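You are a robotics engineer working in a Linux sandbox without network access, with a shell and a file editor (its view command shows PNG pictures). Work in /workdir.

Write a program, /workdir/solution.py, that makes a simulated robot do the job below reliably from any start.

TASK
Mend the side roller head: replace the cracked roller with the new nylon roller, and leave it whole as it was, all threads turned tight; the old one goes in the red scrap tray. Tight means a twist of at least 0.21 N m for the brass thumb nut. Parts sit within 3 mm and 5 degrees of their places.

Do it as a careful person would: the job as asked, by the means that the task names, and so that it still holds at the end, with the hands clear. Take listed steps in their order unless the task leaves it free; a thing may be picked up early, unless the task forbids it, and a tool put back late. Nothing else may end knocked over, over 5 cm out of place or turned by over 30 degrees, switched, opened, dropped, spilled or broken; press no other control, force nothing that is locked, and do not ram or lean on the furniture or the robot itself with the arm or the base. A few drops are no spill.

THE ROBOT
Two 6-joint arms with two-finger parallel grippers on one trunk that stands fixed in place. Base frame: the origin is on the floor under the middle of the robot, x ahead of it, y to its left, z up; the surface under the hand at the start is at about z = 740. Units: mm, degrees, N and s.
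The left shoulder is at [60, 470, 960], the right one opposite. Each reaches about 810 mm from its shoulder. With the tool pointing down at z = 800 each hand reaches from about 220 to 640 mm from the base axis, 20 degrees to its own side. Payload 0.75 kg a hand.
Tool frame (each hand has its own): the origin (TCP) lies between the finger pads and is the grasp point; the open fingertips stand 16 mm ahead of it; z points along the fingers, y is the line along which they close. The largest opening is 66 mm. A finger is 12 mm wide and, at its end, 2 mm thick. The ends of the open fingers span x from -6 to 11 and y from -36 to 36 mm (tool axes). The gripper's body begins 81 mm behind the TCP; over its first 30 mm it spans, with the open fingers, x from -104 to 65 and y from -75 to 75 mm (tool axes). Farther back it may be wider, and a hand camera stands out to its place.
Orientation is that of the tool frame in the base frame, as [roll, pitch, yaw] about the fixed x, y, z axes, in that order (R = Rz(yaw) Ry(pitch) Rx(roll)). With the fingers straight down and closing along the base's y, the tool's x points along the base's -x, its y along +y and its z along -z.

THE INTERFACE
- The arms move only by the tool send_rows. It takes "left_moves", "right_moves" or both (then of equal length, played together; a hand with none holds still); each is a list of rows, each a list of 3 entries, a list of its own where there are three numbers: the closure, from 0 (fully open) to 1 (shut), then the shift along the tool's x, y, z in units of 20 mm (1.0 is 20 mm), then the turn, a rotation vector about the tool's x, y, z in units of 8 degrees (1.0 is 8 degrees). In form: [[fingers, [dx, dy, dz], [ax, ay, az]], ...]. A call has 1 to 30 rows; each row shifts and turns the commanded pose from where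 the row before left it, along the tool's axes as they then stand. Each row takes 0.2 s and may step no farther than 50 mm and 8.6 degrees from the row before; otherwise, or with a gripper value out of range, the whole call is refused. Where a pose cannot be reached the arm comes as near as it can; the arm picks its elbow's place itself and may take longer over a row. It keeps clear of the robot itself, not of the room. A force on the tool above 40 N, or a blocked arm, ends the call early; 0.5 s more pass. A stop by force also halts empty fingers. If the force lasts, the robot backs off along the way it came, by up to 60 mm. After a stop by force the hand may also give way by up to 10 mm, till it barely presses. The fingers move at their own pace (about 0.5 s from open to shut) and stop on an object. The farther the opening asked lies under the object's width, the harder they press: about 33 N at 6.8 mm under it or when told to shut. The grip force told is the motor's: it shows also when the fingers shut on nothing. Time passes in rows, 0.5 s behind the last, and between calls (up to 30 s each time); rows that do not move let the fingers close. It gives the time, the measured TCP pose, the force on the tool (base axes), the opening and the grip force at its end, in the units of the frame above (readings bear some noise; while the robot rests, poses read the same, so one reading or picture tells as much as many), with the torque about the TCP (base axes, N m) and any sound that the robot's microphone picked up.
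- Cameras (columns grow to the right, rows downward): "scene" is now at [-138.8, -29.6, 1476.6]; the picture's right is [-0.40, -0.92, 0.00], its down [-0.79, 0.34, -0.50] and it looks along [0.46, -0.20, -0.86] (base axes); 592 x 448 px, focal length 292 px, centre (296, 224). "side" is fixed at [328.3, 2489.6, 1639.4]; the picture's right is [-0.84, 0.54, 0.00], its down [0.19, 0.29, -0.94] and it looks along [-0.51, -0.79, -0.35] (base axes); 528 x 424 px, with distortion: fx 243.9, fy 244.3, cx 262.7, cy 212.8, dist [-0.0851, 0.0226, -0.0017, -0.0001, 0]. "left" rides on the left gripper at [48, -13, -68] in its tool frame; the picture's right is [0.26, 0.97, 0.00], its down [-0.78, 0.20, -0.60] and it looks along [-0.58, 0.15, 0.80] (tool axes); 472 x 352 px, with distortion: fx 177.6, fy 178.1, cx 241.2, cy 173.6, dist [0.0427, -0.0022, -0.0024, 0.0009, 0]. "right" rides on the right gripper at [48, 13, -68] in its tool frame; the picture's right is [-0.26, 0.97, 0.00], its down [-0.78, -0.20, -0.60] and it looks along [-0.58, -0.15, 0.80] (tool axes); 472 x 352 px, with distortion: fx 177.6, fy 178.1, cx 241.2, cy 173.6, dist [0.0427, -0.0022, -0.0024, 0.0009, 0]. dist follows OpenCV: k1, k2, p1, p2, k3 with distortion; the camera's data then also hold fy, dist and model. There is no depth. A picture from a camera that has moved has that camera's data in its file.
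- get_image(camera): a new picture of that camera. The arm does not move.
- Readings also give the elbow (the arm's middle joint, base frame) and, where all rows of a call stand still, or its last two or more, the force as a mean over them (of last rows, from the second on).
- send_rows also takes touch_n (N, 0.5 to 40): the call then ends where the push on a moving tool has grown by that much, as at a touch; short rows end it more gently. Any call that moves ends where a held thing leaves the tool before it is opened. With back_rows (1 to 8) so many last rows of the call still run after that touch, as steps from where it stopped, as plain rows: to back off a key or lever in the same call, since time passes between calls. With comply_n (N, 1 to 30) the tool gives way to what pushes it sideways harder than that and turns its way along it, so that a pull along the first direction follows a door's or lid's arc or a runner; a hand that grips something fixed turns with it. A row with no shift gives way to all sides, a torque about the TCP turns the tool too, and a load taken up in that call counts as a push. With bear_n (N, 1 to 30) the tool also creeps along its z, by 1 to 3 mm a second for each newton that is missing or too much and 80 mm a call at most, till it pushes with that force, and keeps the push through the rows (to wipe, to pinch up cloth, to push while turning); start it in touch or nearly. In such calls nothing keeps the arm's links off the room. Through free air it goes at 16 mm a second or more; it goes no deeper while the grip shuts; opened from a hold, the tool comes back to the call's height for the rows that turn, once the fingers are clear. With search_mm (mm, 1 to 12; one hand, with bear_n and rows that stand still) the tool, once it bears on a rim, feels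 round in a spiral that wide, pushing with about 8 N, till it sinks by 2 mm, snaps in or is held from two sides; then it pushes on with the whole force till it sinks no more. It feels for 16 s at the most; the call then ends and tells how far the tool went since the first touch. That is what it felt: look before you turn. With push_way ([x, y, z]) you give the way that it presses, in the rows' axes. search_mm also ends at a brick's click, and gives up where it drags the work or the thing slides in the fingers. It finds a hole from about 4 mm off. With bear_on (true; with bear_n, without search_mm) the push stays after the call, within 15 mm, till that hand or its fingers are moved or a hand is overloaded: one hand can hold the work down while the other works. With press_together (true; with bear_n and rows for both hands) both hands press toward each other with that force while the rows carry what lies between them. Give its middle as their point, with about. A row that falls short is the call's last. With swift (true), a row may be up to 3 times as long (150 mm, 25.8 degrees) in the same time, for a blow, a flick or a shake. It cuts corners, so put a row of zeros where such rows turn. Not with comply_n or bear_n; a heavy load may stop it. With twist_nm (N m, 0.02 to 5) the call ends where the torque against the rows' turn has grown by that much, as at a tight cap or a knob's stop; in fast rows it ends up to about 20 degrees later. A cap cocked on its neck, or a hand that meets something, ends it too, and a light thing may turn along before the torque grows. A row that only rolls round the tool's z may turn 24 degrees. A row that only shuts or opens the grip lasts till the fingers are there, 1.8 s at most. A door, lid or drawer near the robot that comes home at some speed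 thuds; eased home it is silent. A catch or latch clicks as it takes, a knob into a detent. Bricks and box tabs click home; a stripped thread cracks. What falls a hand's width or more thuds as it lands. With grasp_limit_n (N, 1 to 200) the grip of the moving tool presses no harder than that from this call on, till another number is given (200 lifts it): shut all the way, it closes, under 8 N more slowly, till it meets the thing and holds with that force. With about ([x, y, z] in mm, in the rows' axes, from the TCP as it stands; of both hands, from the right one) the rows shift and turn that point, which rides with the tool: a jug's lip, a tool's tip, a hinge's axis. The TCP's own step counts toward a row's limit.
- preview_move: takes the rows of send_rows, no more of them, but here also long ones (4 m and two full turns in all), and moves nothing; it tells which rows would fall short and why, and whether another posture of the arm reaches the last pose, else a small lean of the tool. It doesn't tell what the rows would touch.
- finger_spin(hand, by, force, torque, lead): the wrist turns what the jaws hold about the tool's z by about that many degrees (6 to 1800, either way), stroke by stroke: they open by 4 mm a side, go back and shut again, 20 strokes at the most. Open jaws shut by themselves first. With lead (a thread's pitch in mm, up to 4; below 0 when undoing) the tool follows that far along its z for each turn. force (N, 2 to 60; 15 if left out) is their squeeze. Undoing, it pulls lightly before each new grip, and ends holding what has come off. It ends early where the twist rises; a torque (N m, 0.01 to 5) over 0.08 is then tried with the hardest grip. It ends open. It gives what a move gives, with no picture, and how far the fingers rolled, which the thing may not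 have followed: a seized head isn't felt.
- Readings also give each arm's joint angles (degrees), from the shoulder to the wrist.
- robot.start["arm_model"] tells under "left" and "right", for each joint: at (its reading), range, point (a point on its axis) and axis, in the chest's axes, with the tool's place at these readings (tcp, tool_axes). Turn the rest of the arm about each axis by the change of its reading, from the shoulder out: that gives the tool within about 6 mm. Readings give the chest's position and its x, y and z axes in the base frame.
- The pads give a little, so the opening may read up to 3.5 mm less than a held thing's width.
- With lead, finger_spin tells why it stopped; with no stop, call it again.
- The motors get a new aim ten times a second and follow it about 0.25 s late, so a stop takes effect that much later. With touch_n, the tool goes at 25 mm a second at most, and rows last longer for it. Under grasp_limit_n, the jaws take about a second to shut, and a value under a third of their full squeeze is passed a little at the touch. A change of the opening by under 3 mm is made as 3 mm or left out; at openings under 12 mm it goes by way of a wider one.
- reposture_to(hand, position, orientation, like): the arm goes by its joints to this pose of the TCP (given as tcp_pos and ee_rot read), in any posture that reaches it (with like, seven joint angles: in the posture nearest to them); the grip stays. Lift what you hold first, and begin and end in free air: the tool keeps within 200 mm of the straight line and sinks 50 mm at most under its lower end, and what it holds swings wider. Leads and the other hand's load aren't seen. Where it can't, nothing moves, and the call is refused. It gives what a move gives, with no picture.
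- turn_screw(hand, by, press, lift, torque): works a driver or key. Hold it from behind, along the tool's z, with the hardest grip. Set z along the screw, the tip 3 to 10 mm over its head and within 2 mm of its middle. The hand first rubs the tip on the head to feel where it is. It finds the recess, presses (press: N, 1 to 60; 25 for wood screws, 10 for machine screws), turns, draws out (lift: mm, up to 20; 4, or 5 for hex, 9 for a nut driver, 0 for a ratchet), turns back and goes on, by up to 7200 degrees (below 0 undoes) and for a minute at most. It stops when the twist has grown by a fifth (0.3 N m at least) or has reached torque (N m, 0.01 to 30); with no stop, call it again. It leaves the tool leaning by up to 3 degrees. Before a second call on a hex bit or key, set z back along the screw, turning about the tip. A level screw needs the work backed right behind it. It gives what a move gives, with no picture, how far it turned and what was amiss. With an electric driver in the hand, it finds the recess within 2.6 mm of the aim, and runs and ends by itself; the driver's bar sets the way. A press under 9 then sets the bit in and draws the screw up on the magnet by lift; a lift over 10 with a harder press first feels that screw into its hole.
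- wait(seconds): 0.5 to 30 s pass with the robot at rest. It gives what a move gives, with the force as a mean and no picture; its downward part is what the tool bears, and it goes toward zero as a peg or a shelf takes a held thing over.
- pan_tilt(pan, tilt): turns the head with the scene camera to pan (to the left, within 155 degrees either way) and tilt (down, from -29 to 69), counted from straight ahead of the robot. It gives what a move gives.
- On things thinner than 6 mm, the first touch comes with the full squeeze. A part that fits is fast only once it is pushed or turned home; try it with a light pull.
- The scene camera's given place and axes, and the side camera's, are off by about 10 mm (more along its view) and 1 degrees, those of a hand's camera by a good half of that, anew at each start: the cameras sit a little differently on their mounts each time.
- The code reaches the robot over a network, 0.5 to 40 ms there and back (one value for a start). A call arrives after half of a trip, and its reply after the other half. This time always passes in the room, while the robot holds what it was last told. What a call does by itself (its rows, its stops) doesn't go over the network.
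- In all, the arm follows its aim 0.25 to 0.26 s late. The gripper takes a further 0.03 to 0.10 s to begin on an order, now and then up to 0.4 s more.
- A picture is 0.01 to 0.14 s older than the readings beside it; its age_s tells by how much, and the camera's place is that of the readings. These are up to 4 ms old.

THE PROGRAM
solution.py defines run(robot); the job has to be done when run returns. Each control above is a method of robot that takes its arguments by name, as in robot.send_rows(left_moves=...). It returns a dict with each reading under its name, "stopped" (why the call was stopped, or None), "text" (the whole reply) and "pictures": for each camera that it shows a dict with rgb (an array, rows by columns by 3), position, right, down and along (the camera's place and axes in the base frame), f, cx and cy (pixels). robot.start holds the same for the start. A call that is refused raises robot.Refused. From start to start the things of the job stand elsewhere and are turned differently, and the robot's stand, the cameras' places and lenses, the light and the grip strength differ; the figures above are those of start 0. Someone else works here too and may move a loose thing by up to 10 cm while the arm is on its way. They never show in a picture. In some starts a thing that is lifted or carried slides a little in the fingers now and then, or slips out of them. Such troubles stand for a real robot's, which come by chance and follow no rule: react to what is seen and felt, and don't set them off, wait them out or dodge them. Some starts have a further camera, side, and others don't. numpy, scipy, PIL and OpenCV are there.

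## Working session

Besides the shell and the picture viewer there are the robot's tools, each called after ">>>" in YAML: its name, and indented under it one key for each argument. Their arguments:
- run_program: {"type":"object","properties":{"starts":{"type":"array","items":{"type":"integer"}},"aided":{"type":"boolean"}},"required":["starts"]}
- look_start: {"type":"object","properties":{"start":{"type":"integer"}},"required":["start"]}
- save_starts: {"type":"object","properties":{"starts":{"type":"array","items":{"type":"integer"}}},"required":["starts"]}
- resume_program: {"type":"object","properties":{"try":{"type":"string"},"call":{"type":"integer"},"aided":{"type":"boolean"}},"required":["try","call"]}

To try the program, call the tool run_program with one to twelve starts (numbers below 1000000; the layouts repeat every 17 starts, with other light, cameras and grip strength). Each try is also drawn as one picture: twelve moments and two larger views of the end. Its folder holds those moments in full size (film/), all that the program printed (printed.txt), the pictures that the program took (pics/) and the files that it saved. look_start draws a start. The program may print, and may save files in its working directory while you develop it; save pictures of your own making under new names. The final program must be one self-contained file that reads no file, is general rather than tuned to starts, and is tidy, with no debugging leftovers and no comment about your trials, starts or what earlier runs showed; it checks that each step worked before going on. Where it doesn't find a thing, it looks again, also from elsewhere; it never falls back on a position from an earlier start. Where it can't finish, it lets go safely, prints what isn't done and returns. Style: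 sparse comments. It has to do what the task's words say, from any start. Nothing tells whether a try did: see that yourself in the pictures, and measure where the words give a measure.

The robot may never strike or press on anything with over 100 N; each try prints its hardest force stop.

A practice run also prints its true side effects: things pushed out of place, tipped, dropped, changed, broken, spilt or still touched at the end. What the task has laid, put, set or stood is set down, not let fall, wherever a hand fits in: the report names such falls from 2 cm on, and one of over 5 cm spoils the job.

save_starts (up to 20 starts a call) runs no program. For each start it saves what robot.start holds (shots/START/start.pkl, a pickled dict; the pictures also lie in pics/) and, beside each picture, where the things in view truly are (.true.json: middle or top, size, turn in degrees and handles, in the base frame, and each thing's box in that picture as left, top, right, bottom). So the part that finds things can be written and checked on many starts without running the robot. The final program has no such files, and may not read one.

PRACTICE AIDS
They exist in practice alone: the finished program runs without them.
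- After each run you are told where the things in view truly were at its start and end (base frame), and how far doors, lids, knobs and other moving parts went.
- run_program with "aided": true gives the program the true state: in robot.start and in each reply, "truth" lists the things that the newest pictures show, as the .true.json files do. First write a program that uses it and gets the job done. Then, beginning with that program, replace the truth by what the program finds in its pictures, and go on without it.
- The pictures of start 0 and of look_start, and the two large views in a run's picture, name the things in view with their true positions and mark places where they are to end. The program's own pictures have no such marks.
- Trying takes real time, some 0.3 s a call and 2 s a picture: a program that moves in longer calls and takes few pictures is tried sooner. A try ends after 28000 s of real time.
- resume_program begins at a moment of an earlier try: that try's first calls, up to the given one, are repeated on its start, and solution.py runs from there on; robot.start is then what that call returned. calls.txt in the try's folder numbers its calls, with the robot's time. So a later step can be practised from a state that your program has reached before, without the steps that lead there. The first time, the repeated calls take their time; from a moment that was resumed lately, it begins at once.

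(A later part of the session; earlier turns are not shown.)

>>> run_program:
  starts: [174,175,176,177,178,179,180,181,182,183,184,185]

```text
start 174: the program ran to its end; ended at 730 s after 405 calls; force stops 0; side effects: none; picture: runs/085_start174/film.png
truly, at the start (base frame, mm): nylon roller middle [450.0, 65.0, 784.0], turned -90.0 degrees; steel roller middle [450.0, 65.0, 818.0], turned -90.0 degrees; nylon roller middle [471.0, 290.0, 760.0], turned 99.0 degrees; steel roller middle [450.0, -20.0, 818.0], turned -90.0 degrees; nylon roller middle [450.0, -105.0, 784.0], turned -90.0 degrees; steel roller middle [450.0, -105.0, 818.0], turned -90.0 degrees; tie bar middle [450.0, -20.0, 839.0], turned -90.0 degrees; brass thumb nut middle [450.0, 65.0, 853.0], turned -90.0 degrees; brass thumb nut middle [450.0, -105.0, 853.0], turned -90.0 degrees; cracked roller middle [450.0, -20.0, 784.0], turned -90.0 degrees; former scrap top [465.0, -295.0, 744.0], turned -90.0 degrees; hose spigot middle [433.0, 386.0, 765.0], turned -90.0 degrees; red scrap tray middle [465.0, -295.0, 755.0], turned -90.0 degrees; black thumb nut middle [510.0, 386.0, 756.0], turned 90.0 degrees; drain plug middle [443.0, 458.0, 765.0], turned -90.0 degrees; vent cap middle [573.0, 386.0, 757.0], turned 90.0 degrees
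truly, at the end (base frame, mm): nylon roller middle [450.0, 65.0, 784.0], turned -90.0 degrees; steel roller middle [450.0, 65.0, 818.0], turned -90.0 degrees; nylon roller middle [450.0, -20.0, 784.0], turned 41.0 degrees; steel roller middle [450.0, -20.0, 818.0], turned -56.0 degrees; nylon roller middle [450.0, -105.0, 784.0], turned -90.0 degrees; steel roller middle [450.0, -105.0, 818.0], turned -90.0 degrees; tie bar middle [451.0, -19.0, 839.0], turned -90.0 degrees; brass thumb nut middle [450.0, 65.0, 853.0], turned 130.0 degrees; brass thumb nut middle [450.0, -105.0, 853.0], turned 141.0 degrees; cracked roller middle [467.0, -294.0, 764.0], turned -114.0 degrees; former scrap top [465.0, -295.0, 744.0], turned -90.0 degrees; hose spigot middle [433.0, 386.0, 765.0], turned -90.0 degrees; drain plug middle [443.0, 458.0, 765.0], turned -90.0 degrees; red scrap tray middle [465.0, -295.0, 755.0], turned -90.0 degrees; float ball middle [573.0, 458.0, 769.0], turned 90.0 degrees
The roller is replaced and the head is whole again.

start 175: the program ran to its end; ended at 673 s after 376 calls; force stops 0; side effects: none; picture: runs/085_start175/film.png
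truly, at the start (base frame, mm): nylon roller middle [450.0, -85.0, 784.0], turned -90.0 degrees; steel roller middle [450.0, -85.0, 818.0], turned -90.0 degrees; nylon roller middle [338.0, 68.0, 760.0], turned -166.0 degrees; steel roller middle [450.0, -170.0, 818.0], turned -90.0 degrees; nylon roller middle [450.0, -255.0, 784.0], turned -90.0 degrees; steel roller middle [450.0, -255.0, 818.0], turned -90.0 degrees; tie bar middle [450.0, -170.0, 839.0], turned -90.0 degrees; brass thumb nut middle [450.0, -85.0, 853.0], turned -90.0 degrees; brass thumb nut middle [450.0, -255.0, 853.0], turned -90.0 degrees; cracked roller middle [450.0, -170.0, 784.0], turned -90.0 degrees; former scrap top [465.0, -445.0, 744.0], turned -90.0 degrees; red scrap tray middle [465.0, -445.0, 755.0], turned -90.0 degrees; hose spigot middle [433.0, 236.0, 765.0], turned -90.0 degrees
truly, at the end (base frame, mm): nylon roller middle [450.0, -85.0, 784.0], turned -90.0 degrees; steel roller middle [450.0, -85.0, 818.0], turned -90.0 degrees; nylon roller middle [450.0, -170.0, 784.0], turned 170.0 degrees; steel roller middle [450.0, -170.0, 818.0], turned -41.0 degrees; nylon roller middle [450.0, -255.0, 784.0], turned -90.0 degrees; steel roller middle [450.0, -255.0, 818.0], turned -90.0 degrees; tie bar middle [450.0, -171.0, 839.0], turned -90.0 degrees; brass thumb nut middle [450.0, -85.0, 853.0], turned -135.0 degrees; brass thumb nut middle [450.0, -255.0, 853.0], turned 158.0 degrees; cracked roller middle [466.0, -447.0, 764.0], turned -131.0 degrees; red scrap tray middle [465.0, -445.0, 755.0], turned -90.0 degrees; black thumb nut middle [510.0, 308.0, 756.0], turned 90.0 degrees; filter lid middle [590.0, 540.0, 803.0], turned -90.0 degrees
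The roller is replaced and the head is whole again.

start 176: the program ran to its end; ended at 846 s after 428 calls; force stops 0; side effects: none; picture: runs/085_start176/film.png
truly, at the start (base frame, mm): nylon roller middle [450.0, 15.0, 784.0], turned -90.0 degrees; steel roller middle [450.0, 15.0, 818.0], turned -90.0 degrees; nylon roller middle [617.0, 103.0, 760.0], turned 130.0 degrees; steel roller middle [450.0, -70.0, 818.0], turned -90.0 degrees; nylon roller middle [450.0, -155.0, 784.0], turned -90.0 degrees; steel roller middle [450.0, -155.0, 818.0], turned -90.0 degrees; tie bar middle [450.0, -70.0, 839.0], turned -90.0 degrees; brass thumb nut middle [450.0, 15.0, 853.0], turned -90.0 degrees; brass thumb nut middle [450.0, -155.0, 853.0], turned -90.0 degrees; cracked roller middle [450.0, -70.0, 784.0], turned -90.0 degrees; former scrap top [465.0, -345.0, 744.0], turned -90.0 degrees; red scrap tray middle [465.0, -345.0, 755.0], turned -90.0 degrees; hose spigot middle [433.0, 336.0, 765.0], turned -90.0 degrees; drain plug middle [443.0, 408.0, 765.0], turned -90.0 degrees
truly, at the end (base frame, mm): nylon roller middle [450.0, 15.0, 784.0], turned -90.0 degrees; steel roller middle [450.0, 15.0, 818.0], turned -90.0 degrees; nylon roller middle [450.0, -70.0, 784.0], turned 37.0 degrees; steel roller middle [450.0, -70.0, 818.0], turned -60.0 degrees; nylon roller middle [450.0, -155.0, 784.0], turned -90.0 degrees; steel roller middle [450.0, -155.0, 818.0], turned -90.0 degrees; tie bar middle [451.0, -69.0, 839.0], turned -90.0 degrees; brass thumb nut middle [450.0, 15.0, 853.0], turned 112.0 degrees; brass thumb nut middle [450.0, -155.0, 853.0], turned 151.0 degrees; cracked roller middle [465.0, -344.0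, 764.0], turned -118.0 degrees; former scrap top [465.0, -345.0, 744.0], turned -90.0 degrees; hose spigot middle [433.0, 336.0, 765.0], turned -90.0 degrees; red scrap tray middle [465.0, -345.0, 755.0], turned -90.0 degrees; float ball middle [573.0, 408.0, 769.0], turned 90.0 degrees
The roller is replaced and the head is whole again.

start 177: the program ran to its end; ended at 916 s after 555 calls; force stops 0; side effects: none; picture: runs/085_start177/film.png
truly, at the start (base frame, mm): nylon roller middle [500.0, 15.0, 784.0], turned -90.0 degrees; steel roller middle [500.0, 15.0, 818.0], turned -90.0 degrees; nylon roller middle [378.0, 53.0, 760.0], turned 25.0 degrees; steel roller middle [500.0, -70.0, 818.0], turned -90.0 degrees; nylon roller middle [500.0, -155.0, 784.0], turned -90.0 degrees; steel roller middle [500.0, -155.0, 818.0], turned -90.0 degrees; tie bar middle [500.0, -70.0, 839.0], turned -90.0 degrees; brass thumb nut middle [500.0, -155.0, 853.0], turned -90.0 degrees; cracked roller middle [500.0, -70.0, 784.0], turned -90.0 degrees; former scrap top [515.0, -345.0, 744.0], turned -90.0 degrees; red scrap tray middle [515.0, -345.0, 755.0], turned -90.0 degrees; leaf basket middle [485.0, 875.0, 776.0], turned 90.0 degrees; filter lid middle [640.0, 640.0, 803.0], turned -90.0 degrees; drain plug middle [493.0, 408.0, 765.0], turned -90.0 degrees; coarse screen middle [615.0, 858.0, 784.0], turned -90.0 degrees; black thumb nut middle [560.0, 408.0, 756.0], turned 90.0 degrees
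truly, at the end (base frame, mm): nylon roller middle [500.0, 15.0, 784.0], turned -90.0 degrees; steel roller middle [500.0, 15.0, 818.0], turned -90.0 degrees; nylon roller middle [500.0, -70.0, 784.0], turned 8.0 degrees; steel roller middle [500.0, -70.0, 818.0], turned -93.0 degrees; nylon roller middle [500.0, -155.0, 784.0], turned -90.0 degrees; steel roller middle [500.0, -155.0, 818.0], turned -90.0 degrees; tie bar middle [391.0, -368.0, 746.0], turned -90.0 degrees; brass thumb nut middle [406.0, 150.0, 748.0], turned 39.0 degrees; brass thumb nut middle [376.0, -189.0, 748.0], turned -43.0 degrees; cracked roller middle [517.0, -344.0, 764.0], turned -118.0 degrees; former scrap top [515.0, -345.0, 744.0], turned -90.0 degrees; hose spigot middle [483.0, 336.0, 765.0], turned -90.0 degrees; drain plug middle [493.0, 408.0, 765.0], turned -90.0 degrees; red scrap tray middle [515.0, -345.0, 755.0], turned -90.0 degrees
Trying again because the tie bar does not go onto its post.
Trying again because the tie bar does not go onto its post.
Trying again because the tie bar does not go onto its post.
Trying again because the tie bar does not go onto its post.
Trying again because the tie bar does not go onto its post.
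Trying again because the tie bar does not go onto its post.
Trying again because the tie bar does not go onto its post.
Stopped because the tie bar does not go onto its post. Not done: refit the tie bar; refit and tighten the right thumb nut; refit and tighten the left thumb nut.

start 178: the program ran to its end; ended at 689 s after 393 calls; force stops 0; side effects: none; picture: runs/085_start178/film.png
truly, at the start (base frame, mm): nylon roller middle [450.0, 65.0, 784.0], turned -90.0 degrees; steel roller middle [450.0, 65.0, 818.0], turned -90.0 degrees; nylon roller middle [304.0, -39.0, 760.0], turned 97.0 degrees; nylon roller middle [450.0, -105.0, 784.0], turned -90.0 degrees; steel roller middle [450.0, -105.0, 818.0], turned -90.0 degrees; tie bar middle [450.0, -20.0, 839.0], turned -90.0 degrees; brass thumb nut middle [450.0, 65.0, 853.0], turned -90.0 degrees; brass thumb nut middle [450.0, -105.0, 853.0], turned -90.0 degrees; cracked roller middle [450.0, -20.0, 784.0], turned -90.0 degrees; former scrap top [465.0, -295.0, 744.0], turned -90.0 degrees; red scrap tray middle [465.0, -295.0, 755.0], turned -90.0 degrees; hose spigot middle [433.0, 386.0, 765.0], turned -90.0 degrees
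truly, at the end (base frame, mm): nylon roller middle [450.0, 65.0, 784.0], turned -90.0 degrees; steel roller middle [450.0, 65.0, 818.0], turned -90.0 degrees; nylon roller middle [450.0, -20.0, 784.0], turned 86.0 degrees; steel roller middle [450.0, -20.0, 818.0], turned -86.0 degrees; nylon roller middle [450.0, -105.0, 784.0], turned -90.0 degrees; steel roller middle [450.0, -105.0, 818.0], turned -90.0 degrees; tie bar middle [451.0, -19.0, 839.0], turned -90.0 degrees; brass thumb nut middle [450.0, 65.0, 853.0], turned 120.0 degrees; brass thumb nut middle [450.0, -105.0, 853.0], turned 137.0 degrees; cracked roller middle [467.0, -295.0, 764.0], turned -114.0 degrees; former scrap top [465.0, -295.0, 744.0], turned -90.0 degrees; red scrap tray middle [465.0, -295.0, 755.0], turned -90.0 degrees; float ball middle [573.0, 458.0, 769.0], turned 90.0 degrees
The roller is replaced and the head is whole again.

start 179: the program ran to its end; ended at 710 s after 396 calls; force stops 0; side effects: none; picture: runs/085_start179/film.png
truly, at the start (base frame, mm): nylon roller middle [450.0, 65.0, 784.0], turned -90.0 degrees; steel roller middle [450.0, 65.0, 818.0], turned -90.0 degrees; nylon roller middle [483.0, 229.0, 760.0], turned -70.0 degrees; steel roller middle [450.0, -20.0, 818.0], turned -90.0 degrees; nylon roller middle [450.0, -105.0, 784.0], turned -90.0 degrees; steel roller middle [450.0, -105.0, 818.0], turned -90.0 degrees; tie bar middle [450.0, -20.0, 839.0], turned -90.0 degrees; brass thumb nut middle [450.0, 65.0, 853.0], turned -90.0 degrees; brass thumb nut middle [450.0, -105.0, 853.0], turned -90.0 degrees; cracked roller middle [450.0, -20.0, 784.0], turned -90.0 degrees; former scrap top [465.0, -295.0,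 744.0], turned -90.0 degrees; hose spigot middle [433.0, 386.0, 765.0], turned -90.0 degrees; red scrap tray middle [465.0, -295.0, 755.0], turned -90.0 degrees; roller leaflet middle [663.0, 23.0, 873.0], turned -86.0 degrees; drain plug middle [443.0, 458.0, 765.0], turned -90.0 degrees; vent cap middle [573.0, 386.0, 757.0], turned 90.0 degrees
truly, at the end (base frame, mm): nylon roller middle [450.0, 65.0, 784.0], turned -90.0 degrees; steel roller middle [450.0, 65.0, 818.0], turned -90.0 degrees; nylon roller middle [450.0, -20.0, 784.0], turned -117.0 degrees; steel roller middle [450.0, -20.0, 818.0], turned -114.0 degrees; nylon roller middle [450.0, -105.0, 784.0], turned -90.0 degrees; steel roller middle [450.0, -105.0, 818.0], turned -90.0 degrees; tie bar middle [450.0, -20.0, 839.0], turned -90.0 degrees; brass thumb nut middle [450.0, 65.0, 853.0], turned 129.0 degrees; brass thumb nut middle [450.0, -105.0, 853.0], turned 138.0 degrees; cracked roller middle [470.0, -294.0, 764.0], turned -113.0 degrees; former scrap top [465.0, -295.0, 744.0], turned -90.0 degrees; hose spigot middle [433.0, 386.0, 765.0], turned -90.0 degrees; red scrap tray middle [465.0, -295.0, 755.0], turned -90.0 degrees; float ball middle [573.0, 458.0, 769.0], turned 90.0 degrees
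The roller is replaced and the head is whole again.

start 180: the program ran to its end; ended at 711 s after 396 calls; force stops 0; side effects: none; picture: runs/085_start180/film.png
truly, at the start (base frame, mm): nylon roller middle [450.0, 15.0, 784.0], turned -90.0 degrees; steel roller middle [450.0, 15.0, 818.0], turned -90.0 degrees; nylon roller middle [303.0, 232.0, 760.0], turned 49.0 degrees; steel roller middle [450.0, -70.0, 818.0], turned -90.0 degrees; nylon roller middle [450.0, -155.0, 784.0], turned -90.0 degrees; steel roller middle [450.0, -155.0, 818.0], turned -90.0 degrees; tie bar middle [450.0, -70.0, 839.0], turned -90.0 degrees; brass thumb nut middle [450.0, 15.0, 853.0], turned -90.0 degrees; brass thumb nut middle [450.0, -155.0, 853.0], turned -90.0 degrees; cracked roller middle [450.0, -70.0, 784.0], turned -90.0 degrees; former scrap top [465.0, -345.0, 744.0], turned -90.0 degrees; red scrap tray middle [465.0, -345.0, 755.0], turned -90.0 degrees; hose spigot middle [433.0, 336.0, 765.0], turned -90.0 degrees; black thumb nut middle [510.0, 336.0, 756.0], turned 90.0 degrees; drain plug middle [443.0, 408.0, 765.0], turned -90.0 degrees; roller leaflet middle [706.0, -87.0, 873.0], turned -71.0 degrees
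truly, at the end (base frame, mm): nylon roller middle [450.0, 15.0, 784.0], turned -90.0 degrees; steel roller middle [450.0, 15.0, 818.0], turned -90.0 degrees; nylon roller middle [450.0, -70.0, 784.0], turned 15.0 degrees; steel roller middle [450.0, -70.0, 818.0], turned -90.0 degrees; nylon roller middle [450.0, -155.0, 784.0], turned -90.0 degrees; steel roller middle [450.0, -155.0, 818.0], turned -90.0 degrees; tie bar middle [450.0, -70.0, 839.0], turned -90.0 degrees; brass thumb nut middle [450.0, 15.0, 853.0], turned 141.0 degrees; brass thumb nut middle [450.0, -155.0, 853.0], turned 164.0 degrees; cracked roller middle [465.0, -346.0, 764.0], turned -119.0 degrees; former scrap top [465.0, -345.0, 744.0], turned -90.0 degrees; hose spigot middle [433.0, 336.0, 765.0], turned -90.0 degrees; drain plug middle [443.0, 408.0, 765.0], turned -90.0 degrees; red scrap tray middle [465.0, -345.0, 755.0], turned -90.0 degrees; black thumb nut middle [510.0, 336.0, 756.0], turned 90.0 degrees; black thumb nut middle [510.0, 408.0, 756.0], turned 90.0 degrees
The roller is replaced and the head is whole again.

start 181: the program ran to its end; ended at 698 s after 389 calls; force stops 0; side effects: none; picture: runs/085_start181/film.png
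truly, at the start (base frame, mm): nylon roller middle [450.0, 65.0, 784.0], turned -90.0 degrees; steel roller middle [450.0, 65.0, 818.0], turned -90.0 degrees; nylon roller middle [350.0, 74.0, 760.0], turned 55.0 degrees; steel roller middle [450.0, -20.0, 818.0], turned -90.0 degrees; nylon roller middle [450.0, -105.0, 784.0], turned -90.0 degrees; steel roller middle [450.0, -105.0, 818.0], turned -90.0 degrees; tie bar middle [450.0, -20.0, 839.0], turned -90.0 degrees; brass thumb nut middle [450.0, 65.0, 853.0], turned -90.0 degrees; brass thumb nut middle [450.0, -105.0, 853.0], turned -90.0 degrees; cracked roller middle [450.0, -20.0, 784.0], turned -90.0 degrees; former scrap top [465.0, -295.0, 744.0], turned -90.0 degrees; red scrap tray middle [465.0, -295.0, 755.0], turned -90.0 degrees
truly, at the end (base frame, mm): nylon roller middle [450.0, 65.0, 784.0], turned -90.0 degrees; steel roller middle [450.0, 65.0, 818.0], turned -90.0 degrees; nylon roller middle [450.0, -20.0, 784.0], turned 39.0 degrees; steel roller middle [450.0, -20.0, 818.0], turned -62.0 degrees; nylon roller middle [450.0, -105.0, 784.0], turned -90.0 degrees; steel roller middle [450.0, -105.0, 818.0], turned -90.0 degrees; tie bar middle [451.0, -19.0, 839.0], turned -90.0 degrees; brass thumb nut middle [450.0, 65.0, 853.0], turned 133.0 degrees; brass thumb nut middle [450.0, -105.0, 853.0], turned 166.0 degrees; cracked roller middle [471.0, -293.0, 764.0], turned -114.0 degrees; former scrap top [465.0, -295.0, 744.0], turned -90.0 degrees; hose spigot middle [433.0, 386.0, 765.0], turned -90.0 degrees; drain plug middle [443.0, 458.0, 765.0], turned -90.0 degrees; red scrap tray middle [465.0, -295.0, 755.0], turned -90.0 degrees; black thumb nut middle [510.0, 386.0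, 756.0], turned 90.0 degrees; float ball middle [573.0, 458.0, 769.0], turned 90.0 degrees
The roller is replaced and the head is whole again.

start 182: the program ran to its end; ended at 667 s after 374 calls; force stops 0; side effects: none; picture: runs/085_start182/film.png
truly, at the start (base frame, mm): nylon roller middle [450.0, 15.0, 784.0], turned -90.0 degrees; steel roller middle [450.0, 15.0, 818.0], turned -90.0 degrees; nylon roller middle [338.0, 94.0, 760.0], turned -35.0 degrees; steel roller middle [450.0, -70.0, 818.0], turned -90.0 degrees; nylon roller middle [450.0, -155.0, 784.0], turned -90.0 degrees; steel roller middle [450.0, -155.0, 818.0], turned -90.0 degrees; tie bar middle [450.0, -70.0, 839.0], turned -90.0 degrees; brass thumb nut middle [450.0, 15.0, 853.0], turned -90.0 degrees; brass thumb nut middle [450.0, -155.0, 853.0], turned -90.0 degrees; cracked roller middle [450.0, -70.0, 784.0], turned -90.0 degrees; former scrap top [465.0, -345.0, 744.0], turned -90.0 degrees; hose spigot middle [433.0, 336.0, 765.0], turned -90.0 degrees; black thumb nut middle [510.0, 336.0, 756.0], turned 90.0 degrees; roller leaflet middle [710.0, -37.0, 873.0], turned -71.0 degrees; drain plug middle [443.0, 408.0, 765.0], turned -90.0 degrees; red scrap tray middle [465.0, -345.0, 755.0], turned -90.0 degrees
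truly, at the end (base frame, mm): nylon roller middle [450.0, 15.0, 784.0], turned -90.0 degrees; steel roller middle [450.0, 15.0, 818.0], turned -90.0 degrees; nylon roller middle [450.0, -70.0, 784.0], turned -54.0 degrees; steel roller middle [450.0, -70.0, 818.0], turned -63.0 degrees; nylon roller middle [450.0, -155.0, 784.0], turned -90.0 degrees; steel roller middle [450.0, -155.0, 818.0], turned -90.0 degrees; tie bar middle [450.0, -69.0, 839.0], turned -90.0 degrees; brass thumb nut middle [450.0, 15.0, 853.0], turned 137.0 degrees; brass thumb nut middle [450.0, -155.0, 853.0], turned 171.0 degrees; cracked roller middle [470.0, -347.0, 764.0], turned -119.0 degrees; former scrap top [465.0, -345.0, 744.0], turned -90.0 degrees; hose spigot middle [433.0, 336.0, 765.0], turned -90.0 degrees; drain plug middle [443.0, 408.0, 765.0], turned -90.0 degrees; red scrap tray middle [465.0, -345.0, 755.0], turned -90.0 degrees; black thumb nut middle [510.0, 336.0, 756.0], turned 90.0 degrees; black thumb nut middle [510.0, 408.0, 756.0], turned 90.0 degrees
The roller is replaced and the head is whole again.

start 183: the program ran to its end; ended at 874 s after 511 calls; force stops 0; side effects: none; picture: runs/085_start183/film.png
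truly, at the start (base frame, mm): nylon roller middle [450.0, 15.0, 784.0], turned -90.0 degrees; steel roller middle [450.0, 15.0, 818.0], turned -90.0 degrees; nylon roller middle [400.0, 114.0, 760.0], turned 136.0 degrees; steel roller middle [450.0, -70.0, 818.0], turned -90.0 degrees; nylon roller middle [450.0, -155.0, 784.0], turned -90.0 degrees; steel roller middle [450.0, -155.0, 818.0], turned -90.0 degrees; tie bar middle [450.0, -70.0, 839.0], turned -90.0 degrees; brass thumb nut middle [450.0, 15.0, 853.0], turned -90.0 degrees; brass thumb nut middle [450.0, -155.0, 853.0], turned -90.0 degrees; cracked roller middle [450.0, -70.0, 784.0], turned -90.0 degrees; former scrap top [465.0, -345.0, 744.0], turned -90.0 degrees; red scrap tray middle [465.0, -345.0, 755.0], turned -90.0 degrees; hose spigot middle [433.0, 336.0, 765.0], turned -90.0 degrees
truly, at the end (base frame, mm): nylon roller middle [450.0, 15.0, 784.0], turned -90.0 degrees; steel roller middle [450.0, 15.0, 818.0], turned -90.0 degrees; nylon roller middle [450.0, -70.0, 784.0], turned 106.0 degrees; steel roller middle [450.0, -70.0, 818.0], turned 102.0 degrees; nylon roller middle [450.0, -155.0, 784.0], turned -90.0 degrees; steel roller middle [450.0, -155.0, 818.0], turned -90.0 degrees; tie bar middle [451.0, -69.0, 839.0], turned -90.0 degrees; brass thumb nut middle [450.0, 15.0, 853.0], turned 64.0 degrees; brass thumb nut middle [450.0, -155.0, 853.0], turned -170.0 degrees; cracked roller middle [466.0, -345.0, 764.0], turned -118.0 degrees; former scrap top [465.0, -345.0, 744.0], turned -90.0 degrees; drain plug middle [443.0, 408.0, 765.0], turned -90.0 degrees; red scrap tray middle [465.0, -345.0, 755.0], turned -90.0 degrees
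Trying again because a part has slipped in the left hand.
Trying again because a part has slipped in the left hand.
Trying again because a part has slipped in the right hand.
Trying again because a part has slipped in the right hand.
The roller is replaced and the head is whole again.

start 184: the program ran to its end; ended at 832 s after 437 calls; force stops 0; side effects: none; picture: runs/085_start184/film.png
truly, at the start (base frame, mm): nylon roller middle [450.0, 15.0, 784.0], turned -90.0 degrees; steel roller middle [450.0, 15.0, 818.0], turned -90.0 degrees; nylon roller middle [333.0, 153.0, 760.0], turned -20.0 degrees; steel roller middle [450.0, -70.0, 818.0], turned -90.0 degrees; nylon roller middle [450.0, -155.0, 784.0], turned -90.0 degrees; steel roller middle [450.0, -155.0, 818.0], turned -90.0 degrees; tie bar middle [450.0, -70.0, 839.0], turned -90.0 degrees; brass thumb nut middle [450.0, 15.0, 853.0], turned -90.0 degrees; brass thumb nut middle [450.0, -155.0, 853.0], turned -90.0 degrees; cracked roller middle [450.0, -70.0, 784.0], turned -90.0 degrees; former scrap top [465.0, -345.0, 744.0], turned -90.0 degrees; hose spigot middle [433.0, 336.0, 765.0], turned -90.0 degrees; red scrap tray middle [465.0, -345.0, 755.0], turned -90.0 degrees; black thumb nut middle [510.0, 336.0, 756.0], turned 90.0 degrees; drain plug middle [442.0, 408.0, 765.0], turned -90.0 degrees
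truly, at the end (base frame, mm): nylon roller middle [450.0, 15.0, 784.0], turned -90.0 degrees; steel roller middle [450.0, 15.0, 818.0], turned -90.0 degrees; nylon roller middle [450.0, -70.0, 784.0], turned -71.0 degrees; steel roller middle [450.0, -70.0, 818.0], turned -62.0 degrees; nylon roller middle [450.0, -155.0, 784.0], turned -90.0 degrees; steel roller middle [450.0, -155.0, 818.0], turned -90.0 degrees; tie bar middle [451.0, -69.0, 839.0], turned -90.0 degrees; brass thumb nut middle [450.0, 15.0, 853.0], turned 131.0 degrees; brass thumb nut middle [450.0, -155.0, 853.0], turned 137.0 degrees; cracked roller middle [469.0, -345.0, 764.0], turned -119.0 degrees; former scrap top [465.0, -345.0, 744.0], turned -90.0 degrees; hose spigot middle [433.0, 336.0, 765.0], turned -90.0 degrees; red scrap tray middle [465.0, -345.0, 755.0], turned -90.0 degrees; float ball middle [573.0, 408.0, 769.0], turned 90.0 degrees
The roller is replaced and the head is whole again.

start 185: the program ran to its end; ended at 790 s after 440 calls; force stops 0; side effects: none; picture: runs/085_start185/film.png
truly, at the start (base frame, mm): nylon roller middle [450.0, 15.0, 784.0], turned -90.0 degrees; steel roller middle [450.0, 15.0, 818.0], turned -90.0 degrees; nylon roller middle [466.0, 149.0, 760.0], turned 89.0 degrees; steel roller middle [450.0, -70.0, 818.0], turned -90.0 degrees; nylon roller middle [450.0, -155.0, 784.0], turned -90.0 degrees; steel roller middle [450.0, -155.0, 818.0], turned -90.0 degrees; tie bar middle [450.0, -70.0, 839.0], turned -90.0 degrees; brass thumb nut middle [450.0, 15.0, 853.0], turned -90.0 degrees; brass thumb nut middle [450.0, -155.0, 853.0], turned -90.0 degrees; cracked roller middle [450.0, -70.0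, 784.0], turned -90.0 degrees; former scrap top [465.0, -345.0, 744.0], turned -90.0 degrees; hose spigot middle [433.0, 336.0, 765.0], turned -90.0 degrees; red scrap tray middle [465.0, -345.0, 755.0], turned -90.0 degrees; drain plug middle [442.0, 408.0, 765.0], turned -90.0 degrees; vent cap middle [573.0, 336.0, 757.0], turned 90.0 degrees
truly, at the end (base frame, mm): nylon roller middle [450.0, 15.0, 784.0], turned -90.0 degrees; steel roller middle [450.0, 15.0, 818.0], turned -90.0 degrees; nylon roller middle [450.0, -70.0, 784.0], turned 49.0 degrees; steel roller middle [450.0, -69.0, 818.0], turned -117.0 degrees; nylon roller middle [450.0, -155.0, 784.0], turned -90.0 degrees; steel roller middle [450.0, -155.0, 818.0], turned -90.0 degrees; tie bar middle [449.0, -70.0, 839.0], turned -90.0 degrees; brass thumb nut middle [450.0, 15.0, 853.0], turned 35.0 degrees; brass thumb nut middle [450.0, -155.0, 853.0], turned 155.0 degrees; cracked roller middle [468.0, -345.0, 764.0], turned -119.0 degrees; former scrap top [465.0, -345.0, 744.0], turned -90.0 degrees; hose spigot middle [433.0, 336.0, 765.0], turned -90.0 degrees; drain plug middle [442.0, 408.0, 765.0], turned -90.0 degrees; red scrap tray middle [465.0, -345.0, 755.0], turned -90.0 degrees
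Trying again because a part has slipped in the left hand.
Trying again because a part has slipped in the right hand.
The roller is replaced and the head is whole again.
```

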